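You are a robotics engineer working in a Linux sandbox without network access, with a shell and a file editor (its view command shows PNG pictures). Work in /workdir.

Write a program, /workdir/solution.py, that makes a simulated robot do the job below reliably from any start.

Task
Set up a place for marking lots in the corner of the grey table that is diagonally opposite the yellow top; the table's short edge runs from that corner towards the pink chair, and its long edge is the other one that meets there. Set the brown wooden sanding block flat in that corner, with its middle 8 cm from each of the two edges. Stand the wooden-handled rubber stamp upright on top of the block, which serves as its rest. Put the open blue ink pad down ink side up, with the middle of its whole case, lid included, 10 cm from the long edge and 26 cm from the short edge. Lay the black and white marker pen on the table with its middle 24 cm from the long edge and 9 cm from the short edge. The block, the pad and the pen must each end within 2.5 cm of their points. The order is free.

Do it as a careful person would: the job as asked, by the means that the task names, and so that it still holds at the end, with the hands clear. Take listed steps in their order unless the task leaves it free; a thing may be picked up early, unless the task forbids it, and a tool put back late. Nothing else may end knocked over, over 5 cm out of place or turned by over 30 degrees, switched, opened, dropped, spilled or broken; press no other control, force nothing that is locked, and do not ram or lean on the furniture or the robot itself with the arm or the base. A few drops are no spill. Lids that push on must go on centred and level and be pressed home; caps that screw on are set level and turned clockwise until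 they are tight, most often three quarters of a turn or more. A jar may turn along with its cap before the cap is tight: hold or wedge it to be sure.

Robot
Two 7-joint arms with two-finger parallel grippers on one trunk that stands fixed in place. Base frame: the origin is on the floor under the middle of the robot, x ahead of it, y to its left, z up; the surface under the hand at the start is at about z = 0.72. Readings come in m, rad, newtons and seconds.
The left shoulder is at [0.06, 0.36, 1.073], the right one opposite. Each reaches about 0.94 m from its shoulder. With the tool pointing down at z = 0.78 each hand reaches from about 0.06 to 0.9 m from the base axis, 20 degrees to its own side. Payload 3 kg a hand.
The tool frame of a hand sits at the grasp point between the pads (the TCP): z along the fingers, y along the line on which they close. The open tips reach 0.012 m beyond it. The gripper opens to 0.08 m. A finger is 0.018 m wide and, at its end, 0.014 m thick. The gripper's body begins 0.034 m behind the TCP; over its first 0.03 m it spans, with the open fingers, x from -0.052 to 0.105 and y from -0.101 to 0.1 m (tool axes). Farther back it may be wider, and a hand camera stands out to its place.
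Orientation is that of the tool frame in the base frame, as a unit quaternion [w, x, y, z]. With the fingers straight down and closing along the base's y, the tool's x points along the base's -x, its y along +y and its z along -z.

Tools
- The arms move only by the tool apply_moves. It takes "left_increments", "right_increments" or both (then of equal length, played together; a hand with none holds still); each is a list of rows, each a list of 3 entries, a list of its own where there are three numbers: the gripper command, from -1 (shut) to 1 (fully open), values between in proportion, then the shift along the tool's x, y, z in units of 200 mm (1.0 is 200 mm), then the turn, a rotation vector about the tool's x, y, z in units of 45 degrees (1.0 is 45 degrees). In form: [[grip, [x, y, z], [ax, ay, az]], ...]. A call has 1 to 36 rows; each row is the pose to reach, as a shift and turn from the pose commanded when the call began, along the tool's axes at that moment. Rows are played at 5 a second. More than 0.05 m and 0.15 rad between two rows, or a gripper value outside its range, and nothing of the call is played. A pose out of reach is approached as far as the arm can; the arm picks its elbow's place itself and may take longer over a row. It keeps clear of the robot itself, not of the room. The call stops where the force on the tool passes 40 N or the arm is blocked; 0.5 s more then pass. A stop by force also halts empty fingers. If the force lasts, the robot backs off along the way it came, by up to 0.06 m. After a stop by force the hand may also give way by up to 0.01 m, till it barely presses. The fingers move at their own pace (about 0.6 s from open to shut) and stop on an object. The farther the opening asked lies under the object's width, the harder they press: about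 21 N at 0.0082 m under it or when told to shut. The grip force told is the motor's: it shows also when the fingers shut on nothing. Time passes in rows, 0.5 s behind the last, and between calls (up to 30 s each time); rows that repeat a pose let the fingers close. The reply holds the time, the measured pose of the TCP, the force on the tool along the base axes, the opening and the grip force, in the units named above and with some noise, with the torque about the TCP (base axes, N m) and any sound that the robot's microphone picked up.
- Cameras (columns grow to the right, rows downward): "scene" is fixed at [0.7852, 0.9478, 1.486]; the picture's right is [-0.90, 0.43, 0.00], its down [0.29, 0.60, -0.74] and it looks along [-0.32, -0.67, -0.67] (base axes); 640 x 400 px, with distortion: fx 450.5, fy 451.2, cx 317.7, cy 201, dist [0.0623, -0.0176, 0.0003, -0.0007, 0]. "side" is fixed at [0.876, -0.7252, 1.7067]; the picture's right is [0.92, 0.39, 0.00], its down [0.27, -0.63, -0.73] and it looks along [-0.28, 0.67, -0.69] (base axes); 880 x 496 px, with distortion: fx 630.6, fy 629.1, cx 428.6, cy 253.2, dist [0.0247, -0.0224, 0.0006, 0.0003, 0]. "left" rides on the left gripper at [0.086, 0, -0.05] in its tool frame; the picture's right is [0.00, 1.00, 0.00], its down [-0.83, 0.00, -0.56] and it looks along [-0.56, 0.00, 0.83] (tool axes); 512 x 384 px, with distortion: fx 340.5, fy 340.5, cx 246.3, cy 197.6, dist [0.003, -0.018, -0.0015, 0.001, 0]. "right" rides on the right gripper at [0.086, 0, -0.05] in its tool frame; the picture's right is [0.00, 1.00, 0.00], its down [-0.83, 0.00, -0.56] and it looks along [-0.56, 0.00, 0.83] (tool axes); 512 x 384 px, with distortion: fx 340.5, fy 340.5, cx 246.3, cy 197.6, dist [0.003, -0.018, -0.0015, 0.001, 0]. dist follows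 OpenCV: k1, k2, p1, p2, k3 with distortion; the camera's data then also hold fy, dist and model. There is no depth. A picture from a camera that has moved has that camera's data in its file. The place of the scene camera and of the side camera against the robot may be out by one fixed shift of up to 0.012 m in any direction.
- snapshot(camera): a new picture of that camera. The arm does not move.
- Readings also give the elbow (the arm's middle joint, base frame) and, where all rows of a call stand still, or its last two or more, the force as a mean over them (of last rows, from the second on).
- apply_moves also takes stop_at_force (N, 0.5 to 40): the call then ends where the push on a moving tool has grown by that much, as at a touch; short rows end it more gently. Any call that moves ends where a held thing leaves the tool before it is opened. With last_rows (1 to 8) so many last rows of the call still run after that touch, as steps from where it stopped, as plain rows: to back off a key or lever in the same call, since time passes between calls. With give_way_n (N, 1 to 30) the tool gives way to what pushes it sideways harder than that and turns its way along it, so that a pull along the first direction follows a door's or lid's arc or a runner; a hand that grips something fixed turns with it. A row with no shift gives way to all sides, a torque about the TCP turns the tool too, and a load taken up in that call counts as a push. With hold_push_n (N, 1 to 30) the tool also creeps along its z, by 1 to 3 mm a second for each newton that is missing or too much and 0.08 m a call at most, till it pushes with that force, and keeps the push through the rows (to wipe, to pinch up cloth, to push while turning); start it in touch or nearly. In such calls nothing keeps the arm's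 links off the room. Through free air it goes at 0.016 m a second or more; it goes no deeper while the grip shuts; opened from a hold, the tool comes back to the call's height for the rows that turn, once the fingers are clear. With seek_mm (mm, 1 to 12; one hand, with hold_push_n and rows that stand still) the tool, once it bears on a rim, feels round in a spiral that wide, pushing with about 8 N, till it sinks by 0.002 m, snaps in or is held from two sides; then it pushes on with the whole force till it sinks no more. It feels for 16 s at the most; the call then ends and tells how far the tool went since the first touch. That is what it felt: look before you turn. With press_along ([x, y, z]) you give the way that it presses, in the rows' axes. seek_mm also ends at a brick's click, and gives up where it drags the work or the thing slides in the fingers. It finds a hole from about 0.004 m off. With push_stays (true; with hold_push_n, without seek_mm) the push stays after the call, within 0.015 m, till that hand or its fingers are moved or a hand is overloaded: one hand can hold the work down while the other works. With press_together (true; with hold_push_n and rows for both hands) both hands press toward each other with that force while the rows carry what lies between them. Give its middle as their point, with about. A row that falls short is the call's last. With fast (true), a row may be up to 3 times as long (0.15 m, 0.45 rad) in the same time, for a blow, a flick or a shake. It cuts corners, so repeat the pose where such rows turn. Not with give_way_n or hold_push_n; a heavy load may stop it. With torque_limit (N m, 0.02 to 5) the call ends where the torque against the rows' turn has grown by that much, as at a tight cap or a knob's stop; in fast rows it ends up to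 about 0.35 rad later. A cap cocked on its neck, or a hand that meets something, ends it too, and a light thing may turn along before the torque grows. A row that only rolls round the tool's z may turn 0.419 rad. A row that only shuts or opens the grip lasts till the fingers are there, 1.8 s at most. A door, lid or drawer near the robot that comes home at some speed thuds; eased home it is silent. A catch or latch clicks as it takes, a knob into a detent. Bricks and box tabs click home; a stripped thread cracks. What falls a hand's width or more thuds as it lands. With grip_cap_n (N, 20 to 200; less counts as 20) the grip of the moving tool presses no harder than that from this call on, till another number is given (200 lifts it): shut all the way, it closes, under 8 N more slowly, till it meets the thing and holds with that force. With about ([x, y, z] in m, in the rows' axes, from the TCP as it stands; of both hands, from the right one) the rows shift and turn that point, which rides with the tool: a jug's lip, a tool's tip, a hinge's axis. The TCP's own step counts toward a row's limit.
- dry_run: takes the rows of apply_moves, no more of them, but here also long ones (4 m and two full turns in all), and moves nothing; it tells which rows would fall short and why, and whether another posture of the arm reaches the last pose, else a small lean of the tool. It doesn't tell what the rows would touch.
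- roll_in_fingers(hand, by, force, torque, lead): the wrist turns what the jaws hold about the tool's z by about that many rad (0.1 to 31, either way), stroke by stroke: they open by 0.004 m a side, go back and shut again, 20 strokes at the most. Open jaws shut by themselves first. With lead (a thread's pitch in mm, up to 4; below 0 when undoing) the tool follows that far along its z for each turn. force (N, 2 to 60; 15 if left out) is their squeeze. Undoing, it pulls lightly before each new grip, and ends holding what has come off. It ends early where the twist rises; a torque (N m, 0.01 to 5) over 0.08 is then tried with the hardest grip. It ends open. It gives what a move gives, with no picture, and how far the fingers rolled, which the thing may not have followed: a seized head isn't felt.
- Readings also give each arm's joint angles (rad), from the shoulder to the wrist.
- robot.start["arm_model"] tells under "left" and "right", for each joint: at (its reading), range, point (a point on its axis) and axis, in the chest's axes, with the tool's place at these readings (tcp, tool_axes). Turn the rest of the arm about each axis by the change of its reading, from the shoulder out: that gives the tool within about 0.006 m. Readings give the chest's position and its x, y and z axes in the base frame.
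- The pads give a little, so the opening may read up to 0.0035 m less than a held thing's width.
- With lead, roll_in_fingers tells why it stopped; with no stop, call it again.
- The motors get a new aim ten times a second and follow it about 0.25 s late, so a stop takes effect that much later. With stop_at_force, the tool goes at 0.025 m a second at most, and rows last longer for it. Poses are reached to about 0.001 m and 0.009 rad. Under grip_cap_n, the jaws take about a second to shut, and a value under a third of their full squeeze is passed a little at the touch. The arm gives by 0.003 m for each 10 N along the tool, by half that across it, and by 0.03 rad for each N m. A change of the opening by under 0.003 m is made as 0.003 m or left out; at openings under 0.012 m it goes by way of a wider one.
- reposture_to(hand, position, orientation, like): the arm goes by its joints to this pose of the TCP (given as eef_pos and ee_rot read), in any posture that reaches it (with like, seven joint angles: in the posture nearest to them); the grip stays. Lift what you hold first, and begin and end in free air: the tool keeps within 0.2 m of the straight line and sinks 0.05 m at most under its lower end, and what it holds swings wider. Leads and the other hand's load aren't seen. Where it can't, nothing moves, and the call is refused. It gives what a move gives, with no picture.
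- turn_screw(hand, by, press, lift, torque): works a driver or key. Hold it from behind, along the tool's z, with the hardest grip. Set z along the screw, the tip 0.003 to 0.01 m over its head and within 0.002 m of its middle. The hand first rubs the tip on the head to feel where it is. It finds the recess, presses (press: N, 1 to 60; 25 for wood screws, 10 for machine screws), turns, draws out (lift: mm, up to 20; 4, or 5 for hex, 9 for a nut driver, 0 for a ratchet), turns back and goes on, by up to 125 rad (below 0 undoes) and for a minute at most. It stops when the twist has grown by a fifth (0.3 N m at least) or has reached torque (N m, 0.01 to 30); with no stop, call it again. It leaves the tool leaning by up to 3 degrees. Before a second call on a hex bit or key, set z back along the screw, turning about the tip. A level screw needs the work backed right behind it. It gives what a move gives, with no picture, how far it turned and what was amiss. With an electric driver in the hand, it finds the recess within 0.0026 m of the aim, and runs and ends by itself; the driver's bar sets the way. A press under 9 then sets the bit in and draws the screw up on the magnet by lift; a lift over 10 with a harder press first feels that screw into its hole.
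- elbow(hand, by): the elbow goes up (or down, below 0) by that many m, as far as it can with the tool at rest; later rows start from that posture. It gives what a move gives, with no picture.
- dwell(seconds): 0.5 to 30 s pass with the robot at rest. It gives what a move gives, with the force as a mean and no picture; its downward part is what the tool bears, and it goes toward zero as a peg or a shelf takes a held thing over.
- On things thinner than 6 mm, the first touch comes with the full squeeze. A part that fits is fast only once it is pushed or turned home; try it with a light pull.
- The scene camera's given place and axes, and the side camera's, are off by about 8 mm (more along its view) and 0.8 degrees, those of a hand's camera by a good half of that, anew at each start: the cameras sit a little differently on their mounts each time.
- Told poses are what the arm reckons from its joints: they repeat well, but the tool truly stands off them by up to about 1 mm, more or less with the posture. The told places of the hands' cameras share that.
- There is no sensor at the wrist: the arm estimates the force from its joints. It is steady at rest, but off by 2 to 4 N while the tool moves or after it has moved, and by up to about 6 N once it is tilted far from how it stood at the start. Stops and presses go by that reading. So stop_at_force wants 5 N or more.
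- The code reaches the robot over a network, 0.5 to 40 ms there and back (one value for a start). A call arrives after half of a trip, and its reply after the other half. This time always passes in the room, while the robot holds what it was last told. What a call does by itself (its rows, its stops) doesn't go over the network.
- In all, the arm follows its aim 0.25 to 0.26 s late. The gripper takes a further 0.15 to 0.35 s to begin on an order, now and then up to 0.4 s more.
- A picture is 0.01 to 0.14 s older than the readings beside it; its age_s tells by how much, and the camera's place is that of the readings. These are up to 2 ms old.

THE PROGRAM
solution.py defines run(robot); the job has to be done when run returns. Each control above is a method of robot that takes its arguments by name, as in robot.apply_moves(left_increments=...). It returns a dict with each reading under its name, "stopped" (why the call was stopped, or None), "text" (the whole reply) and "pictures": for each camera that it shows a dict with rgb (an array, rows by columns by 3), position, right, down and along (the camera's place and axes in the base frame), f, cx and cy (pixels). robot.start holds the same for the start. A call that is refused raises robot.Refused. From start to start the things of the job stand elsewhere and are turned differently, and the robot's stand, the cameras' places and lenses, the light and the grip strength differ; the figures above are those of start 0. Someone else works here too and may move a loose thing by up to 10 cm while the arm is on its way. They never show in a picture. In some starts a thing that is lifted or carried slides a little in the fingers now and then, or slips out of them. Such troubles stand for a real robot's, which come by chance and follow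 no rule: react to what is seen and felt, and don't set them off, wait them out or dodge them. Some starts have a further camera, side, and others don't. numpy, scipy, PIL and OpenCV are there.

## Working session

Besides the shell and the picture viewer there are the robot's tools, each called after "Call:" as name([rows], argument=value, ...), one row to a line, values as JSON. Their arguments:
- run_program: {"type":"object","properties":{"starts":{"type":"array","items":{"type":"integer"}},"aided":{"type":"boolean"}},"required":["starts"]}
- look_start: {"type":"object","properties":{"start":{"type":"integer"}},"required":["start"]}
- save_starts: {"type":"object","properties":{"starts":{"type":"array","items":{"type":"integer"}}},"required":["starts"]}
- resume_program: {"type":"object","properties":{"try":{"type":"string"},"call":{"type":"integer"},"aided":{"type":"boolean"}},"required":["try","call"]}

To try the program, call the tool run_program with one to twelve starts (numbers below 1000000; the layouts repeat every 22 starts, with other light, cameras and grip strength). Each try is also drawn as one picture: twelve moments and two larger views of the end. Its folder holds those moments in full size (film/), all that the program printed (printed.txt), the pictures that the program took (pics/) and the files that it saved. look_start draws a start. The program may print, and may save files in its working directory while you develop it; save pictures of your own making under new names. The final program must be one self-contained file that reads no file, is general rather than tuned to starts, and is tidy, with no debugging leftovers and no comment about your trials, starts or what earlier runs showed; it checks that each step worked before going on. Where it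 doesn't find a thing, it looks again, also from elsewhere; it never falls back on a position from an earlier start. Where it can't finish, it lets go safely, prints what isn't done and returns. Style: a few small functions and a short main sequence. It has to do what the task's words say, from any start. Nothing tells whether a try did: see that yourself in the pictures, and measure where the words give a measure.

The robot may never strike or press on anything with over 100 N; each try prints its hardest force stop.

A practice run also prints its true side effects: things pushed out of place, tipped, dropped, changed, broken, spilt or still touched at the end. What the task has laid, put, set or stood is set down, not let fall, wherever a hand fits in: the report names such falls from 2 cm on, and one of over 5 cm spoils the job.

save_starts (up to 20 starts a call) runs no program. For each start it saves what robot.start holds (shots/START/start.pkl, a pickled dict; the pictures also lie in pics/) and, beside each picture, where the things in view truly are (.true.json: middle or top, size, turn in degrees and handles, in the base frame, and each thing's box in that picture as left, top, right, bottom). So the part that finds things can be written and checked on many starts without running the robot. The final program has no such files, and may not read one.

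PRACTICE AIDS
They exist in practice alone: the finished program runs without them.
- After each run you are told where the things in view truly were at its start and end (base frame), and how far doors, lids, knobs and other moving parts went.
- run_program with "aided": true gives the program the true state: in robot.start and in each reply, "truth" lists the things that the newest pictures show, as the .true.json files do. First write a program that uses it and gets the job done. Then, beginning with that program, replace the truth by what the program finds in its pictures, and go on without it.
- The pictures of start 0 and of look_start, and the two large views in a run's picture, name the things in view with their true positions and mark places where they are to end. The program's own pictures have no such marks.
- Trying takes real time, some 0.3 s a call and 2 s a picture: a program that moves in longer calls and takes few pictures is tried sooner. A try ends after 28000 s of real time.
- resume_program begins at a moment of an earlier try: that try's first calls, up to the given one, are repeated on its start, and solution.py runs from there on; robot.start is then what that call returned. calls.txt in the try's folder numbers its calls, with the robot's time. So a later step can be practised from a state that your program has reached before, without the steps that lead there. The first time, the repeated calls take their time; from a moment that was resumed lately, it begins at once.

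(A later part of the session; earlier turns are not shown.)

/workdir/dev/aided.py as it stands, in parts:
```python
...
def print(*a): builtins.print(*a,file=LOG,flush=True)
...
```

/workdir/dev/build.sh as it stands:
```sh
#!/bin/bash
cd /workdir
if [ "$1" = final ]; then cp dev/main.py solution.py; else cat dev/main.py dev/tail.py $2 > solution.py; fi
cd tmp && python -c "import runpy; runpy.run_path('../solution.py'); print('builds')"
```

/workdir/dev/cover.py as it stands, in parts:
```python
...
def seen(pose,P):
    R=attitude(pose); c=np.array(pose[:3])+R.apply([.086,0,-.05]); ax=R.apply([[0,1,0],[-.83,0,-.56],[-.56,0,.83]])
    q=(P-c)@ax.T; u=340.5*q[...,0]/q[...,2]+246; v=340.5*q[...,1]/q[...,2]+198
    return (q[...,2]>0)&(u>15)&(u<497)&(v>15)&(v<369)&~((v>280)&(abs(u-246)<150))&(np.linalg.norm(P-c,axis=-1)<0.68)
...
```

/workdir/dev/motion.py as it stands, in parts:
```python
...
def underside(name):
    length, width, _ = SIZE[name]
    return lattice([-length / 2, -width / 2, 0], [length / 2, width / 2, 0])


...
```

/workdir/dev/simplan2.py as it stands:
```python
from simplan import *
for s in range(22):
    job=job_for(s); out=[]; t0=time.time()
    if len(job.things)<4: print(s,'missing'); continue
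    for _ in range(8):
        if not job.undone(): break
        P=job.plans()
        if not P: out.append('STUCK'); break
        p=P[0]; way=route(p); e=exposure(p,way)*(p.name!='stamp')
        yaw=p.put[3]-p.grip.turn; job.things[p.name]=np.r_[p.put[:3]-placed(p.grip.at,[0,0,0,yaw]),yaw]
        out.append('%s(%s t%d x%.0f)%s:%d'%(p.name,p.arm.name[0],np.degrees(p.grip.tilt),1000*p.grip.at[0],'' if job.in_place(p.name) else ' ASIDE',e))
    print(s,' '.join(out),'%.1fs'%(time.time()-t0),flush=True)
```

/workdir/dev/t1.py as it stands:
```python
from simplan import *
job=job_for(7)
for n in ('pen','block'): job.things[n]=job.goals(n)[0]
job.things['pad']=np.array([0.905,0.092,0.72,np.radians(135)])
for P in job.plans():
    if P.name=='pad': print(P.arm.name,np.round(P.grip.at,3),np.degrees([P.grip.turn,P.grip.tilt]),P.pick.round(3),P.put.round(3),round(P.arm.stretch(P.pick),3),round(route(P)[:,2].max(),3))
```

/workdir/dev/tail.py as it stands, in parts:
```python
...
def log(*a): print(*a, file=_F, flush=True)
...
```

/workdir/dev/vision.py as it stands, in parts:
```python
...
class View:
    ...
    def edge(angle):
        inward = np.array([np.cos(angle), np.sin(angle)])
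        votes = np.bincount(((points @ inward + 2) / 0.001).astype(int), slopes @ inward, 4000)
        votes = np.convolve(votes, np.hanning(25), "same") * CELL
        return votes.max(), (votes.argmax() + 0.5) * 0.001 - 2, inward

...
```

```bash
cd /workdir && cp dev/main.py dev/main_v2.py && cat > dev/main.py <<'EOF'
"""Sets up a place for marking lots: block, ink pad and pen at their points by the table's corner, the stamp on the block.

Each round surveys the table with the hand cameras and then moves one thing that is not yet in place.
A hand's pose is [x, y, z, yaw, tilt]; a thing's place is [x, y, z, yaw] of the middle of its underside.
"""
from collections import namedtuple
from itertools import product

import cv2
import numpy as np
from scipy.ndimage import minimum_filter
from scipy.spatial.transform import Rotation

TABLE_Z = 0.72
TRAVEL_Z = 0.97
SIZES = {
    "pen": (0.135, 0.02, 0.018),
    "block": (0.11, 0.062, 0.03),
    "pad": (0.11, 0.144, 0.016),
    "stamp": (0.062, 0.032, 0.078),
}
POINTS = {"block": (0.08, 0.08), "pad": (0.10, 0.26), "pen": (0.24, 0.09)}  # from the long edge, from the short edge
TOLERANCE = 0.015
MAX_ROUNDS = 20

# Poses of the left hand; the right hand takes their mirror images.
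PARK = (0.565, 0.6, 1.04, 0, 0)
LOOKOUTS = [(0.7, 0.3, 1.1, 0, 0), (0.56, 0.24, 1.12, 0, 0.21), (0.42, 0.18, 1.12, 0, 0.44)]
OTHER_LOOKOUTS = [(0.7, 0.48, 1.06, 0.4, 0), (0.5, 0.44, 1.1, 0, 0.26),
                  (0.55, 0.1, 1.1, -0.5, 0.17), (0.7, 0.1, 1.05, 0, 0)]


# ---------------------------------------------------------------- geometry

def wrap(angle):
    return (angle + np.pi) % (2 * np.pi) - np.pi


def distance(a, b):
    return np.linalg.norm(a[..., :2] - b[..., :2], axis=-1)


def lattice(low, high, step):
    axes = [np.linspace(a, b, int(np.ceil((b - a) / step - 1e-6)) + 1) for a, b in zip(low, high)]
    return np.stack(np.meshgrid(*axes, indexing="ij"), -1).reshape(-1, len(axes))


def box(length, width, height=0, step=0.003):
    return lattice([-length / 2, -width / 2, 0], [length / 2, width / 2, height], step)


def footprint(name, margin=0, step=0.003):
    return box(SIZES[name][0] + 2 * margin, SIZES[name][1] + 2 * margin, step=step)


def placed(points, place):
    """Points given in the frame of a place, or of many places, in the base frame."""
    x, y, z = np.float32(points).T
    px, py, pz, yaw = np.float32(place).T[:4, :, None] if np.ndim(place) > 1 else place[:4]
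    return np.stack([px + x * np.cos(yaw) - y * np.sin(yaw), py + x * np.sin(yaw) + y * np.cos(yaw), pz + z], -1)


def attitude(pose):
    return Rotation.from_euler("ZY", np.asarray(pose)[..., 3:] + [0, np.pi])


def at_height(pose, z):
    return np.array([*pose[:2], z, *pose[3:]])


def polyline(stops, step, turn):
    """Poses from the first stop on through the others, at most a step and a turn apart."""
    parts = []
    for a, b in zip(stops, stops[1:]):
        count = int(max(np.linalg.norm(b[:3] - a[:3]) / step, np.abs(b[3:] - a[3:]).sum() / turn)) + 1
        parts.append(np.linspace(a, b, count + 1)[1:])
    return np.vstack(parts)


CELL = 0.004
GRID = lattice([-0.2, -0.8, TABLE_Z], [1.4 - CELL, 0.8 - CELL, TABLE_Z], CELL).reshape(400, 400, 3)
ROUND = np.array([[np.cos(angle), np.sin(angle)] for angle in np.radians(np.arange(0, 360, 18))])
QUARTERS = np.radians([0, 90, 180, 270])


def cells(points):
    """The index into GRID of the cells under these points."""
    index = np.clip(np.rint((points - GRID[0, 0]) / CELL), 0, len(GRID) - 1).astype(int)
    return index[..., 0], index[..., 1]


# ---------------------------------------------------------------- pictures

FINGERTIP = (0.007, 0, 0.012)  # the edge of the shut pads that the hand's camera sees, in the tool frame
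PADS_WIDTH = 0.0172

# Ranges of log brightness, log red/green and log blue/green against the table's grey, and the softness of their limits.
COLOURS = {
    "bare": ([-0.6, -0.09, -0.07], [0.25, 0.07, 0.055], 0.04),
    "wood": ([-0.95, 0.06, -0.6], [0.7, 0.42, -0.17], 0.1),
    "ink": ([-1.4, -1.0, 0.25], [0.6, -0.1, 1.0], 0.1),
    "yellow": ([-0.8, 0.0, -1.6], [0.5, 0.35, -0.62], 0.1),
    "pink": ([-0.8, 0.6, 0.4], [0.5, 1.6, 1.3], 0.1),
}


class View:
    """A picture of a hand's camera, as maps of colour classes that can be read at points in space."""

    def __init__(self, picture, fingertip, opening):
        self.lens = np.array([[picture["f"], 0, picture["cx"]], [0, picture["fy"], picture["cy"]], [0, 0, 1]])
        self.axes = np.array([picture["right"], picture["down"], picture["along"]])
        self.position, self.fingertip, self.opening = np.array(picture["position"]), fingertip, opening
        rgb = cv2.undistort(np.ascontiguousarray(picture["rgb"]), self.lens, np.array(picture["dist"], float))
        self.maps = {"logs": np.log(cv2.GaussianBlur(np.float32(rgb), (0, 0), 1) + 8)}

    def develop(self, grey, tip):
        """Corrects the camera's place by where the fingertip shows, sorts the colours and masks the fingers."""
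        self.position = self.fingertip - tip[2] * np.linalg.solve(self.lens, [*tip[:2], 1]) @ self.axes
        red, green, blue = cv2.split(self.maps["logs"] - np.float32(grey))
        colour = np.dstack([(red + green + blue) / 3, red - green, blue - green])
        rows, columns = np.indices(red.shape)
        beside = np.abs(columns - tip[0]) - self.opening / 2 * self.lens[0, 0] / tip[2]
        colour[(rows > tip[1] - 8) & (beside > -14) & (beside < 130)] = np.nan
        colour[:3] = colour[-3:] = colour[:, :4] = colour[:, -4:] = np.nan
        self.maps = {"light": colour[..., 0] / 0.25, "dark": colour[..., 0] / -0.35}
        for name, (low, high, soft) in COLOURS.items():
            self.maps[name] = np.float32(np.clip(np.minimum(colour - low, high - colour).min(-1) / soft + 0.5, 0, 1))
        return self

    def sample(self, channel, points):
        """The map's values where an array [n, m, 3] of points appears; nan where they can't be seen."""
        image = np.float32(points - self.position) @ np.float32(self.lens @ self.axes).T
        pixels = image[..., :2] / np.maximum(image[..., 2:], 1e-4)
        return cv2.remap(self.maps[channel], pixels, None, cv2.INTER_LINEAR, borderValue=(np.nan,) * 3)


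def steepest(profile):
    """Where a profile falls most steeply, to a fraction of a pixel."""
    fall = -np.gradient(profile)
    weights = np.maximum(fall - fall.max() / 2, 1e-9) * (np.abs(np.arange(len(fall)) - fall.argmax()) < 4)
    return np.average(np.arange(len(fall)), weights=weights)


def calibrate(views):
    """The table's grey, and the column, row and depth of the shut pads' tip, dark at the foot of one camera's views."""
    ahead = lattice([0.45, -0.3, TABLE_Z], [0.8, 0.3, TABLE_Z], 0.01)[None]
    grey = np.nanmedian(np.hstack([view.sample("logs", ahead) for view in views])[0], axis=0)
    light = np.max([view.maps["logs"].mean(-1) for view in views], axis=0)
    column = 200 + np.argmin(cv2.blur(light, (55, 15))[348, 200:295])
    row = 265 + steepest(light[265:350, column - 15:column + 15].mean(1))
    across = light[round(row) + 4:round(row) + 20].mean(0)
    left = column - 50 + steepest(across[column - 50:column])
    right = column + 50 - steepest(across[column + 50:column:-1])
    return grey, np.array([(left + right) / 2, row, PADS_WIDTH * views[0].lens[0, 0] / (right - left)])


def mean_seen(values, unseen):
    count = np.isfinite(values).sum(0)
    return np.float32(np.where(count > 0, np.nansum(values, 0) / np.maximum(count, 1), unseen))


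def mosaic(views, channel, height=0.0, unseen=0.0):
    return mean_seen([view.sample(channel, GRID + [0, 0, height]) for view in views], unseen)


# ---------------------------------------------------------------- finding the table and the things

class Table(namedtuple("Table", "corner short long")):
    """The corner opposite the yellow top, and the directions of the two edges that leave it."""

    def place(self, from_long, from_short, turn=0.0):
        x, y = self.corner + from_long * self.short + from_short * self.long
        return np.array([x, y, TABLE_Z, np.arctan2(self.short[1], self.short[0]) + turn])

    def area(self, margin):
        from_long, from_short = ((GRID[..., :2] - self.corner) @ way for way in (self.short, self.long))
        return (from_long > margin) & (from_long < 0.7) & (from_short > margin) & (from_short < 1.2)


def find_edges(views):
    """The grey top's four edges, square to each other: the length seen, a point on it and the way inward, for each."""
    slopes = np.nan_to_num(np.dstack(np.gradient(mosaic(views, "bare", unseen=np.nan))))
    steep = np.linalg.norm(slopes, axis=-1) > 0.05
    points, slopes = GRID[steep][:, :2], slopes[steep]
    edges = []
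    for angle in np.radians(np.arange(0, 360, 0.25)):
        inward = np.array([np.cos(angle), np.sin(angle)])
        votes = np.bincount(((points @ inward + 2) / 0.001).astype(int), slopes @ inward, 4000)
        votes = np.convolve(votes, np.hanning(25), "same") * CELL
        edges.append((votes.max(), ((votes.argmax() + 0.5) * 0.001 - 2) * inward, inward))
    lengths = np.reshape([edge[0] for edge in edges], (4, -1))
    return edges[np.argmax((lengths ** 2).sum(0))::lengths.shape[1]]


def find_table(views):
    """The corner farthest from the yellow top, with the short edge toward the pink chair; None if they don't show."""
    yellow, pink = (GRID[mosaic(views, colour) > 0.6][:, :2] for colour in ("yellow", "pink"))
    edges = find_edges(views)
    corners = [(a[1] + b[1], a[2], b[2]) for a, b in zip(edges, edges[1:] + edges[:1]) if min(a[0], b[0]) > 0.15]
    if not corners or min(len(yellow), len(pink)) < 30:
        return None
    corner, *ways = max(corners, key=lambda found: distance(found[0], np.median(yellow, 0)))
    return Table(corner, *sorted(ways, key=lambda way: way @ (corner - np.median(pink, 0))))


Outline = namedtuple("Outline", "channel points normals heights")


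def rectangle(channel, length, width, heights, middle=(0, 0)):
    points, normals, half = [], [], np.array([length, width]) / 2
    for normal in np.array([[1, 0], [-1, 0], [0, 1], [0, -1]]):
        side = half * normal[::-1]
        for share in np.linspace(-0.7, 0.7, int(np.abs(side).sum() / 0.007) + 1):
            points.append(middle + half * normal + share * side)
            normals.append(normal)
    return Outline(channel, np.array(points), np.array(normals), heights)


KNOB = Outline("wood", 0.016 * ROUND, ROUND, (0.062,))
OUTLINES = {
    "pen": [rectangle("dark", 0.053, 0.019, (0.012,), (0.044, 0)),
            rectangle("light", 0.077, 0.016, (0.012,), (-0.0215, 0))],
    "block": [rectangle("wood", 0.109, 0.06, (0.028, 0.002))],
    "pad": [rectangle("ink", 0.1, 0.062, (0.011,), (0, -0.036)), rectangle("dark", 0.112, 0.074, (0.005,), (0, 0.035))],
    "stamp": [KNOB, rectangle("wood", 0.062, 0.031, (0.016, 0.003))],
}
LEAST_SCORE = {"pen": 0.62, "block": 0.42, "pad": 0.3, "stamp": 0.38, "knob": 0.42}
LEAST_CLOSE_SCORE = {"pen": 0.62, "block": 0.4, "pad": 0.35, "stamp": 0.42}


def match(views, outlines, places, depths, unseen):
    """For each place, how well the views show these outlines there: near 1 for a clear step of colour all round."""
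    scores = []
    for outline in outlines:
        channel, points, normals, heights = outline
        rings = np.vstack([np.c_[points + side * depth * normals, [z] * len(points)]
                           for side, z, depth in product([-1, 1], heights, depths)])
        if outline is KNOB:  # a ball's outline faces the camera
            probes = [places[:, None, :3] + [0, 0, heights[0]] + rings[:, :2] @ view.axes[:2] for view in views]
        else:
            probes = [placed(rings, places)] * len(views)
        values = np.array([view.sample(channel, part) for view, part in zip(views, probes)])
        values = values.reshape(len(views), len(places), 2, len(heights), -1)
        steps = np.fmax.reduce(values[:, :, 0] - values[:, :, 1], axis=2)
        scores.append(mean_seen(np.clip(steps, -1, 1), unseen).mean(1))
    return (np.mean(scores, 0) + np.min(scores, 0)) / 2


def refine(views, outlines, guess, unseen=0.0, pull=0.0):
    """The best place near a guess, and its score; pull is the cost of each metre away from the guess."""
    place = guess
    for span in 0.008 / 2 ** np.arange(5):
        places = place + lattice([-1, -1, 0, -1], [1, 1, 0, 1], 0.5) * [span, span, 0, 16 * span]
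        scores = match(views, outlines, places, (0.0012, 0.003, 0.005), unseen) - pull * distance(places, guess)
        place = places[scores.argmax()]
    return place, scores.max()


def search(views, outlines, area, height=0.0):
    """The best place within an area of GRID, and its score, for a thing that stands that high over the table."""
    first = outlines[0]
    layer = mosaic(views, first.channel, height + first.heights[0])
    scale = np.ptp(first.points, axis=0).min() / CELL / 3
    blobs = np.where(area, cv2.GaussianBlur(layer, (0, 0), scale) - cv2.GaussianBlur(layer, (0, 0), 2 * scale), -9)
    seeds = GRID[::2, ::2].reshape(-1, 3)[np.argsort(-blobs[::2, ::2], axis=None)[:120]]
    places = np.vstack([np.c_[seeds - placed([*first.points.mean(0), -height], [0, 0, 0, yaw]), [yaw] * len(seeds)]
                        for yaw in np.radians(np.arange(0, 360, 10))])
    best = places[np.argsort(-match(views, outlines, places, (0.006,), 0.0))[:4]]
    return max((refine(views, outlines, place) for place in best), key=lambda found: found[1])


def find_things(cameras, table):
    """The places of the things that stand on the table. The two cameras disagree a little, so each is searched apart."""
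    things, area = {}, table.area(-0.01)
    for name in SIZES:
        if name == "stamp" and "block" in things:
            area[cells(placed(footprint("block", 0.01), things["block"]))] = False
        found = [search(views, OUTLINES[name], area) for views in cameras if views]
        best, score = max(found, key=lambda one: one[1])
        if score > LEAST_SCORE[name]:
            agreed = [place for place, score in found if score > LEAST_SCORE[name] and distance(place, best) < 0.015]
            things[name] = np.r_[np.mean(agreed, 0)[:3], best[3]]
    return things


def find_clutter(views, table, things):
    """The cells of the table on which something else lies."""
    layers = [view.sample("bare", GRID) for view in views]
    for (view, layer), (name, place) in product(zip(views, layers), things.items()):
        rays = placed(box(*np.add(SIZES[name], [0.016, 0.016, 0]), 0.002), place) - view.position
        layer[cells(view.position + rays * (TABLE_Z - view.position[2]) / rays[:, 2:])] = np.nan
    clutter = np.uint8((mean_seen(layers, 1.0) < 0.55) & table.area(0.015))
    contours, _ = cv2.findContours(clutter, cv2.RETR_EXTERNAL, cv2.CHAIN_APPROX_NONE)
    return cv2.morphologyEx(cv2.drawContours(clutter, contours, -1, 1, cv2.FILLED), cv2.MORPH_OPEN, np.ones((5, 5)))


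# ---------------------------------------------------------------- the arms

class Arm:
    def __init__(self, robot, name, side):
        self.robot, self.name, self.side = robot, name, side
        self.shoulder = np.array([0.06, 0.36 * side, 1.073])
        self.state, self.opening, self.calibration = robot.start, 0.08, None

    def read(self, key):
        return self.state[f"{self.name}_{key}"]

    def rotation(self):
        return Rotation.from_quat(np.roll(self.read("ee_rot"), -1))

    def pose(self):
        axes = self.rotation().as_matrix()
        yaw, tilt = np.arctan2(-axes[0, 1], axes[1, 1]), np.arctan2(axes[2, 0], -axes[2, 2])
        return self.unwound([*self.read("eef_pos"), yaw, tilt])

    def mirrored(self, pose):
        return np.multiply(pose, [1, self.side, 1, self.side, 1])

    def bearing(self, pose):
        return np.arctan2(pose[1] - self.shoulder[1], pose[0] - self.shoulder[0])

    def twist(self, pose):
        """How far the last joint is from the middle of its range."""
        return pose[3] - self.bearing(pose) + self.side * np.pi / 4

    def unwound(self, pose):
        return np.add(pose, [0, 0, 0, wrap(self.twist(pose)) - self.twist(pose), 0])

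    def stretch(self, pose):
        """The distance from the shoulder to the wrist."""
        span, (yaw, tilt) = pose[:3] - self.shoulder, pose[3:]
        along = -span @ [np.sin(tilt) * np.cos(yaw), np.sin(tilt) * np.sin(yaw), np.cos(tilt)]
        return np.hypot(along - 0.207, np.sqrt(span @ span - along ** 2) - 0.088)

    def reaches(self, pose):
        return (abs(self.twist(pose)) < 2.65
                and all(0.205 < self.stretch(at_height(pose, z)) < 0.712 for z in (pose[2], TRAVEL_Z)))

    def rows(self, poses):
        """The poses as the increments that apply_moves and dry_run take."""
        poses, back = np.array(poses), self.rotation().inv()
        shifts = back.apply(poses[:, :3] - self.read("eef_pos"))
        turns = (back * attitude(poses)).as_rotvec()
        for last, turn in zip(turns, turns[1:]):
            if np.linalg.norm(turn - last) > np.pi:
                turn *= 1 - 2 * np.pi / np.linalg.norm(turn)
        steps = zip((shifts / 0.2).tolist(), (turns / (np.pi / 4)).tolist())
        return {f"{self.name}_increments": [[self.opening / 0.04 - 1, shift, turn] for shift, turn in steps]}

    def call(self, control, **arguments):
        try:
            self.state = control(**arguments)
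        except self.robot.Refused:
            return False
        return not self.state["stopped"]

    def can_follow(self, *stops):
        try:
            return "every row is in reach" in self.robot.dry_run(**self.rows(polyline([self.pose(), *stops], 0.5, 1.0)))
        except self.robot.Refused:
            return False

    def move(self, *stops, step=0.025, **limits):
        """Goes straight from stop to stop; True if it arrived."""
        path = polyline([self.pose(), *stops], step, 0.12)
        parts = np.array_split(path, (len(path) + 34) // 35)
        return (all(self.call(self.robot.apply_moves, **self.rows([*part, part[-1]]), **limits) for part in parts)
                and np.linalg.norm(self.pose()[:3] - path[-1, :3]) < 0.008)

    def lower(self, pose):
        """Goes down to a pose, slowly at the end, or until it touches something; returns the height that was left."""
        for _ in range(2):
            nearly = at_height(pose, min(pose[2] + 0.014, self.pose()[2]))
            self.move(*np.linspace(nearly, pose, 15), step=0.008, stop_at_force=7)
            if self.pose()[2] - pose[2] < 0.008:
                break
        return self.pose()[2] - pose[2]

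    def swing(self, pose):
        bearing = self.bearing(pose)
        elbow_up = [-self.side * bearing, 0.3, 0, 1.8, 0, 1.0, self.side * (pose[3] - bearing)]
        return self.call(self.robot.reposture_to, hand=self.name, position=pose[:3].tolist(),
                         orientation=np.roll(attitude(pose).as_quat(), 1).tolist(), like=elbow_up)

    def travel(self, pose):
        """Rises clear of the table and swings to a pose above it, if need be by way of the middle."""
        if self.pose()[2] < TRAVEL_Z - 0.01 and not self.move(at_height(self.pose(), TRAVEL_Z)):
            return False
        return self.swing(pose) or (self.swing(self.mirrored(LOOKOUTS[1])) and self.swing(pose))

    def park(self):
        self.travel(self.mirrored(PARK))

    def set_fingers(self, opening):
        self.opening = opening
        self.call(self.robot.apply_moves, **self.rows([self.pose()] * 2))

    def shuts_on(self, width):
        self.set_fingers(0)
        return width / 2 - 0.001 < self.read("grip_width") < width + 0.009

    def snapshot(self):
        picture = self.robot.snapshot(camera=self.name)["pictures"][self.name]
        return View(picture, self.rotation().apply(FINGERTIP) + self.read("eef_pos"), self.read("grip_width"))

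    def look_from(self, poses):
        self.set_fingers(0)
        views = [self.snapshot() for pose in poses if self.travel(pose)]
        self.park()
        if views and not self.calibration:
            self.calibration = calibrate(views)
        return [view.develop(*self.calibration) for view in views]


# ---------------------------------------------------------------- planning a move

class Grip(namedtuple("Grip", "at turn tilt opening width cost")):
    """The TCP and the hand's yaw in the thing's frame, the hand's tilt, and the fingers' gap before and after shutting."""

    def pose(self, arm, place):
        return arm.unwound([*placed(self.at, place), place[3] + self.turn, self.tilt])

    def hand(self):
        """Points on the underside of the open fingers and of the gripper's body, in the frame of the hand's pose."""
        finger = lattice([-0.009, self.opening / 2, 0.012], [0.009, self.opening / 2 + 0.015, 0.012], 0.01)
        body = lattice([-0.052, -0.1, -0.034], [0.105, 0.1, -0.034], 0.015)
        lean = attitude([0, 0, 0, 0, self.tilt])
        return lean.apply(np.vstack([finger, finger * [1, -1, 1]])), lean.apply(body)


TILTS = np.radians([0, -12, -20, 15, 30, 40])
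TURNS = np.radians(np.arange(0, 360, 30))
PINCHES = {  # where the fingertips go, the width between them, and the openings to come down with
    "pen": ((0.005, 0, 0.002), 0.016, [0.036, 0.026]),
    "block": ((0, 0, 0.005), 0.062, [0.08]),
    "pad": ((0, -0.035, 0.005), 0.073, [0.08]),
}
TOUCHES = {  # where the shut fingers go to slide a thing: on the block's top, inside the pad's lid
    "block": [(0.042, 0, 0.026), (-0.042, 0, 0.026)],
    "pad": [(0.033, 0.045, -0.002), (-0.033, 0.045, -0.002)],
}


def above_tips(tips, tilt):
    return np.add(tips, [0, 0, 0.012 * np.cos(tilt) + 0.009 * abs(np.sin(tilt))])


def grips(name):
    """The ways to take a thing; one off its middle costs more. The stamp is held under the bulge of its knob."""
    if name == "stamp":
        return [Grip(attitude([0, 0, 0, turn, tilt]).apply([0, 0, 0.016]) + [0, 0, 0.062], turn, tilt, 0.06, 0.025, 0)
                for tilt, turn in product(TILTS, TURNS)]
    tips, width, openings = PINCHES[name]
    return [Grip(above_tips(tips, tilt) + [x, 0, 0], turn, tilt, opening, width, 60 * abs(x) + 50 * (openings[0] - opening))
            for tilt, turn, x, opening in product(TILTS, [0, np.pi], np.linspace(-0.045, 0.045, 7), openings)]


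def touches(name):
    return [Grip(above_tips(tips, tilt), turn, tilt, 0, 0, 0)
            for tips, tilt, turn in product(TOUCHES.get(name, []), TILTS, TURNS)]


class Relief:
    """How high the table is covered by clutter and by the things that stay where they are."""

    def __init__(self, table, things, clutter):
        heights = np.zeros(clutter.shape, np.float32)
        for name, place in things.items():
            parts = [(0.062, 0.032, 0.02), (0.032, 0.032, 0.078)] if name == "stamp" else [SIZES[name]]
            for length, width, height in parts:
                under = cells(placed(box(length, width, step=CELL / 2), place))
                heights[under] = np.maximum(heights[under], place[2] + height - TABLE_Z)
        self.clutter, self.heights = clutter, cv2.dilate(heights, np.ones((3, 3)))
        rough = cv2.dilate(np.maximum(self.heights, 0.02 * np.float32(clutter)), np.ones((5, 5)))
        self.hazard = rough / 0.02 + 3 * ~table.area(0)
        # Room for a load that sags over low things, yet no more height than a thing may fall from.
        self.safe_z = TABLE_Z + np.interp(rough, [0, 0.016, 0.034, 0.2], [0.016, 0.04, 0.048, 0.214])

    def gap(self, points):
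        return (points[:, 2] - TABLE_Z - self.heights[cells(points)]).min()

    def is_free(self, points):
        return self.gap(points) > -0.006

    def crowding(self, fingers, body):
        """The cost of having the hand at these points; high where it may meet something low."""
        if self.gap(fingers) < -0.015 or self.gap(body) < 0.006:
            return np.inf
        under_fingers, under_body = self.clutter[cells(fingers)], self.clutter[cells(body)]
        grazing = under_body * (body[:, 2] < TABLE_Z + 0.042)
        meeting = 20 * (self.gap(fingers) < -0.003) + 200 * np.sqrt(grazing.mean())
        return meeting + 3 * under_fingers.mean() + under_body.mean()


Plan = namedtuple("Plan", "name arm grip pick put relief")


def pose_cost(arm, pose, hand, relief):
    if not arm.reaches(pose):
        return np.inf
    folded = max(0, 0.35 - arm.stretch(at_height(pose, TRAVEL_Z)))
    return relief.crowding(*(placed(part, pose) for part in hand)) + 0.15 * abs(pose[3]) + 2 * abs(pose[4]) + 10 * folded


def plans_for(name, start, holds, goals, arms, relief, failed):
    """The best few ways to bring a thing by one of the holds from its place to one of the goals, each with its cost."""
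    goals = [goal for goal in goals if relief.is_free(placed(footprint(name), goal))]
    options = []
    for grip, arm in product(holds, arms):
        pick, hand = grip.pose(arm, start), grip.hand()
        cost = grip.cost + pose_cost(arm, pick, hand, relief) + abs(pick[1] - arm.shoulder[1])
        cost += sum(3 * (distance(pose, start) < 0.1) + 2 * (np.abs(pose - pick).max() < 0.03) for pose in failed)
        for put in [grip.pose(arm, goal) for goal in goals if cost < np.inf]:
            total = cost + pose_cost(arm, put, hand, relief) + 0.3 * abs(put[3] - pick[3])
            options.append((total, Plan(name, arm, grip, pick, put, relief)))
    return [option for option in sorted(options, key=lambda option: option[0])[:6] if option[0] < np.inf]


def cheapest_path(costs):
    """One cell of each layer of costs [layer, row, column], near the one before, from the middle to the middle."""
    path, totals = [np.array(costs.shape[1:]) // 2], np.full(costs.shape, np.inf)
    totals[0][tuple(path[0])] = 0
    for layer in range(1, len(costs)):
        totals[layer] = costs[layer] + minimum_filter(totals[layer - 1], (5, 3))
    for total in totals[-2::-1]:
        near = np.clip(path[-1] + lattice([-2, -1], [2, 1], 1).astype(int), 0, np.array(total.shape) - 1)
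        path.append(near[total[tuple(near.T)].argmin()])
    return (np.arange(len(costs)), *np.transpose(path[::-1]))


def route(plan):
    """The hand's way with the thing: low, and round whatever the thing must not fall on."""
    name, _, grip, pick, put, relief = plan
    load = placed(footprint(name, step=0.016) - grip.at, [0, 0, 0, -grip.turn])
    dx, dy = (put - pick)[:2] / (distance(put, pick) + 1e-9)
    detours = lattice([-18, -5], [18, 5], 1).reshape(37, 11, 2)  # steps to the side, and steps of yaw
    straight = np.vstack([pick, polyline([pick, put], 0.02, 0.08)])
    poses = straight[:, None, None] + detours @ [[-0.012 * dy, 0.012 * dx, 0, 0, 0], [0, 0, 0, 0.15, 0]]
    swept = placed(np.vstack([load, grip.hand()[1]]), poses.reshape(-1, 5)).reshape(*poses.shape[:3], -1, 3)
    under = cells(swept)
    poses[..., 2] += (relief.safe_z[under] - swept[..., 2]).max(-1)
    lifts = poses[..., 2] - TABLE_Z - grip.at[2]
    risks = np.sqrt(relief.hazard[under][..., :len(load)].mean(-1)) + 100 * np.maximum(lifts - 0.049, 0)
    way = poses[cheapest_path(risks + 5 * lifts + 0.002 * np.abs(detours).sum(-1))]
    z = np.max([way[:, 2], np.r_[way[1:, 2], put[2] + 0.016], np.r_[pick[2] + 0.016, way[:-1, 2]]], axis=0)
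    way[:, 2] = np.minimum(np.maximum.accumulate(z), np.maximum.accumulate(z[::-1])[::-1])
    return way


# ---------------------------------------------------------------- the job

EASY, ASIDE, COVERED, SLIDE = 15, 25, 30, 40  # costs of plans


class Job:
    def __init__(self, robot):
        self.arms = [Arm(robot, "left", 1), Arm(robot, "right", -1)]
        self.table, self.things, self.clutter = None, {}, None
        self.failed, self.slipped = [], set()

    def survey(self):
        """Finds the table, the things and the clutter; looks from other places too if one is missing or grips fail."""
        cameras = [[], []]
        for lookouts in (LOOKOUTS, OTHER_LOOKOUTS):
            for arm, views in zip(self.arms, cameras):
                views += arm.look_from([arm.mirrored(pose) for pose in lookouts])
            views = sum(cameras, [])
            self.table = self.table or (views and find_table(views))
            if not (views and self.table):
                continue
            self.things = find_things(cameras, self.table)
            block = self.things.get("block")
            if block is not None and distance(self.things.get("stamp", block), block) < 0.1:
                self.find_stamp_on(block)
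            self.clutter = find_clutter(views, self.table, self.things)
            if len(self.things) == len(SIZES) and len(self.failed) < 2:
                return

    def find_stamp_on(self, block):
        """Looks at a slant from two sides, so that an upright stamp's knob stands out from the block."""
        views, yaws = [], []
        for turn, arm in product(np.radians([90, -90, 60, -120, 120, -60, 30, -150, 150, -30]), self.arms):
            yaw = block[3] + turn
            pose = arm.unwound([*placed([-0.14, 0, 0], [*block[:2], TRAVEL_Z, yaw]), yaw, -0.2])
            wanted = len(views) < 2 and all(abs(wrap(yaw - other)) > 1.3 for other in yaws)
            if wanted and arm.reaches(pose) and arm.stretch(pose) > 0.3:
                views += arm.look_from([pose])
                yaws.append(yaw)
        if views:
            place, score = search(views, [KNOB], distance(GRID, block) < 0.05, SIZES["block"][2])
            if score > LEAST_SCORE["knob"]:
                self.things["stamp"] = np.r_[place[:3], block[3]]

    def goals(self, name):
        if name != "stamp":
            return [self.table.place(*POINTS[name], turn) for turn in QUARTERS]
        if not self.in_place("block"):
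            return []
        return [self.things["block"] + [0, 0, SIZES["block"][2], turn] for turn in (0, np.pi)]

    def spare_places(self, name, relief):
        """A place near the corner with much room round it, away from the goals; none if the thing is there already."""
        free = relief.hazard == 0
        for point in POINTS.values():
            free &= distance(GRID, self.table.place(*point)) > 0.07
        room = cv2.distanceTransform(np.uint8(free), cv2.DIST_L2, 3) * CELL
        spot = GRID.reshape(-1, 3)[np.argmax(np.minimum(room, 0.1) - 0.1 * distance(GRID, self.table.corner))]
        return [np.r_[spot, turn] for turn in QUARTERS if distance(spot, self.things[name]) > 0.03]

    def nearer_places(self, name, relief):
        """A free place next to the thing's own, toward the nearer shoulder."""
        places = self.things[name] + np.pad(0.07 * ROUND, ((0, 0), (0, 2)))
        reach = np.min([distance(places, arm.shoulder) for arm in self.arms], axis=0)
        return [places[np.argmin(relief.hazard[cells(placed(footprint(name), places))].mean(1) + 3 * reach)]]

    def in_place(self, name):
        return (name in self.things and name not in self.slipped
                and any(np.linalg.norm((self.things[name] - goal)[:3]) < TOLERANCE for goal in self.goals(name)))

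    def undone(self):
        return [name for name in SIZES if not self.in_place(name)]

    def plans(self):
        """First the easy moves to a goal, thing by thing; then awkward ones, and those that set aside or slide."""
        options = []
        for name in [name for name in self.undone() if name in self.things]:
            start, others = self.things[name], {key: place for key, place in self.things.items() if key != name}
            relief = Relief(self.table, others, self.clutter)
            on_top = name in self.slipped or relief.is_free(placed(footprint(name, -0.01), start))
            for holds, goals, extra in ((grips(name), self.goals(name), 0),
                                        (grips(name), self.spare_places(name, relief), ASIDE),
                                        (touches(name), self.nearer_places(name, relief), SLIDE)):
                for cost, plan in plans_for(name, start, holds, goals, self.arms, relief, self.failed):
                    options.append((max(cost + extra + (0 if on_top else COVERED), EASY), plan))
        return [plan for _, plan in sorted(options, key=lambda option: option[0])]

    def move_one(self):
        """Carries out the best plan that its arm can follow; False if there is none."""
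        for plan in self.plans():
            arm, way = plan.arm, [plan.pick, *route(plan)[::4], plan.put, at_height(plan.put, TRAVEL_Z)]
            possible = arm.travel(at_height(plan.pick, TRAVEL_Z)) and arm.can_follow(*way)
            if possible:
                self.carry_out(plan)
            arm.park()
            if possible:
                return True
        return False

    def carry_out(self, plan):
        name, arm, grip, pick, put, _ = plan
        arm.set_fingers(grip.opening)
        if not self.take(name, arm, grip):
            self.failed.append(pick)
        elif grip.width:
            self.carry(plan._replace(pick=grip.pose(arm, self.things[name])))
        else:
            arm.move(at_height(put, arm.pose()[2]), step=0.006, hold_push_n=5)
        arm.set_fingers(grip.opening)

    def take(self, name, arm, grip):
        """Comes down in stages, making sure at each that the thing is still there, and grips it."""
        for height, leeway in ((0.075, 0.008), (SIZES[name][2] - grip.at[2] + 0.022, 0.016), (0, 0.016)):
            view = arm.snapshot().develop(*arm.calibration)
            place, score = refine([view], OUTLINES[name], self.things[name], unseen=0.4, pull=3)
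            if score < LEAST_CLOSE_SCORE[name] or distance(place, self.things[name]) > 0.014:
                return False
            self.things[name] = place
            if arm.lower(grip.pose(arm, place) + [0, 0, height, 0, 0]) > leeway:
                return False
        return arm.shuts_on(grip.width)

    def carry(self, plan):
        """Brings the held thing to its goal and lowers it till it stands; where the way is barred, lowers it there."""
        name, arm, grip, pick, put, _ = plan
        shallow = np.array([0, 0, arm.pose()[2] - pick[2], 0, 0])
        way, put = route(plan) + shallow, put + shallow
        arrived = arm.move(way[0], step=0.012) and arm.move(*way[1:])
        if not arm.shuts_on(grip.width):
            self.slipped.add(name)
            return
        self.slipped.discard(name)
        for depth in (0.006, 0.04):
            if arm.lower(at_height(put if arrived else arm.pose(), put[2] - depth)) > 0.002:
                break


def run(robot):
    job = Job(robot)
    for arm in job.arms:
        arm.park()
    job.survey()
    for _ in range(MAX_ROUNDS):
        if not job.undone() or not job.move_one():
            break
        job.survey()
    for name in job.undone():
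        print(f"Not done: the {name}", "is not in its place." if name in job.things else "was not found.")
    if not job.undone():
        print("Done: all four things are in their places.")
EOF
dev/build.sh; awk 'length>120{print FILENAME":"FNR": "length}' dev/main.py; wc -l dev/main.py; python -m pyflakes dev/main.py 2>&1 | head; python dev/simplan2.py > tmp/new.txt; cut -d' ' -f1-13 tmp/new.txt | head -30; python dev/t1.py
```

```text
builds
dev/main.py:1: 122
dev/main.py:274: 121
dev/main.py:419: 123
dev/main.py:455: 124
dev/main.py:503: 121
700 dev/main.py
python3.13: No module named pyflakes
0 pen(r t0 x5):0 block(l t0 x0):0 pad(l t0 x0):0 stamp(r t0 x0):0
1 pen(r t0 x5):0 block(l t0 x0):8 pad(l t0 x0):0 stamp(r t0 x-0):0
2 pen(r t0 x5):0 block(l t-12 x0):7 pad(l t0 x0):0 stamp(r t0 x0):0
3 pen(r t0 x-25):0 block(l t0 x0):0 pad(l t0 x0):0 stamp(r t0 x0):0
4 pen(r t0 x5):0 block(l t0 x0):0 pad(l t0 x0):0 stamp(r t0 x0):0
5 pen(r t0 x5):0 block(l t29 x30):0 pad(l t0 x0):0 stamp(r t0 x0):0
6 pen(r t0 x5):0 block(l t0 x0):0 pad(l t0 x0):0 stamp(r t0 x-0):0
7 pen(r t0 x5):0 block(l t0 x0):0 pad(l t-20 x45):1 stamp(r t0 x-0):0
8 pen(r t0 x5):0 block(l t-12 x30):0 pad(l t0 x0):0 stamp(r t0 x0):0
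9 block(l t0 x0):8 pad(l t0 x0):0 stamp(r t0 x0):0 pen(r t0 x5):0
10 pen(r t0 x5):0 block(l t-20 x30):0 pad(l t0 x0):0 stamp(r t0 x0):0
11 pen(r t0 x5):0 block(l t-20 x0):6 pad(l t0 x0):0 stamp(r t0 x0):0
12 block(l t-20 x15):0 pad(l t0 x0):0 stamp(r t0 x0):0 pen(r t0 x5):0
13 block(l t-20 x0):9 pad(l t0 x0):0 stamp(l t0 x0):0 pen(r t0 x5):0
14 pen(r t0 x5):0 block(l t-20 x15):10 pad(l t0 x0):0 stamp(r t0 x0):0
15 pen(r t0 x5):0 block(l t0 x0):0 pad(l t0 x0):0 stamp(l t0 x0):0
16 pen(r t0 x5):0 block(l t-20 x30):0 pad(l t0 x0):0 stamp(r t0 x-0):0
17 block(l t-12 x0):2 pad(l t0 x0):0 stamp(r t0 x0):0 pen(r t0 x5):0
18 pen(r t0 x5):0 block(l t-12 x0):0 pad(l t0 x0):0 stamp(r t0 x0):0
19 pen(r t0 x5):0 block(l t0 x0):0 pad(l t0 x0):0 stamp(r t29 x4):0
20 pen(l t0 x5):0 block(l t-20 x30):0 pad(l t-12 x0):0 stamp(r t0 x0):0
21 pen(r t0 x5):0 block(l t-12 x0):8 pad(l t0 x0):0 stamp(r t0 x0):0
left [0.033 0.045 0.012] [180. -20.] [ 0.85   0.084  0.732 -0.785 -0.349] [ 0.809  0.14   0.732 -0.785 -0.349] 0.711 0.774
left [0.033 0.045 0.013] [30. 30.] [ 0.85   0.084  0.733 -3.403  0.524] [ 0.809  0.14   0.733 -3.403  0.524] 0.688 0.775
left [0.033 0.045 0.012] [210. -20.] [ 0.85   0.084  0.732 -0.262 -0.349] [ 0.809  0.14   0.732 -0.262 -0.349] 0.706 0.774
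left [0.033 0.045 0.013] [60. 30.] [ 0.85   0.084  0.733 -2.88   0.524] [ 0.809  0.14   0.733 -2.88   0.524] 0.7 0.775
```

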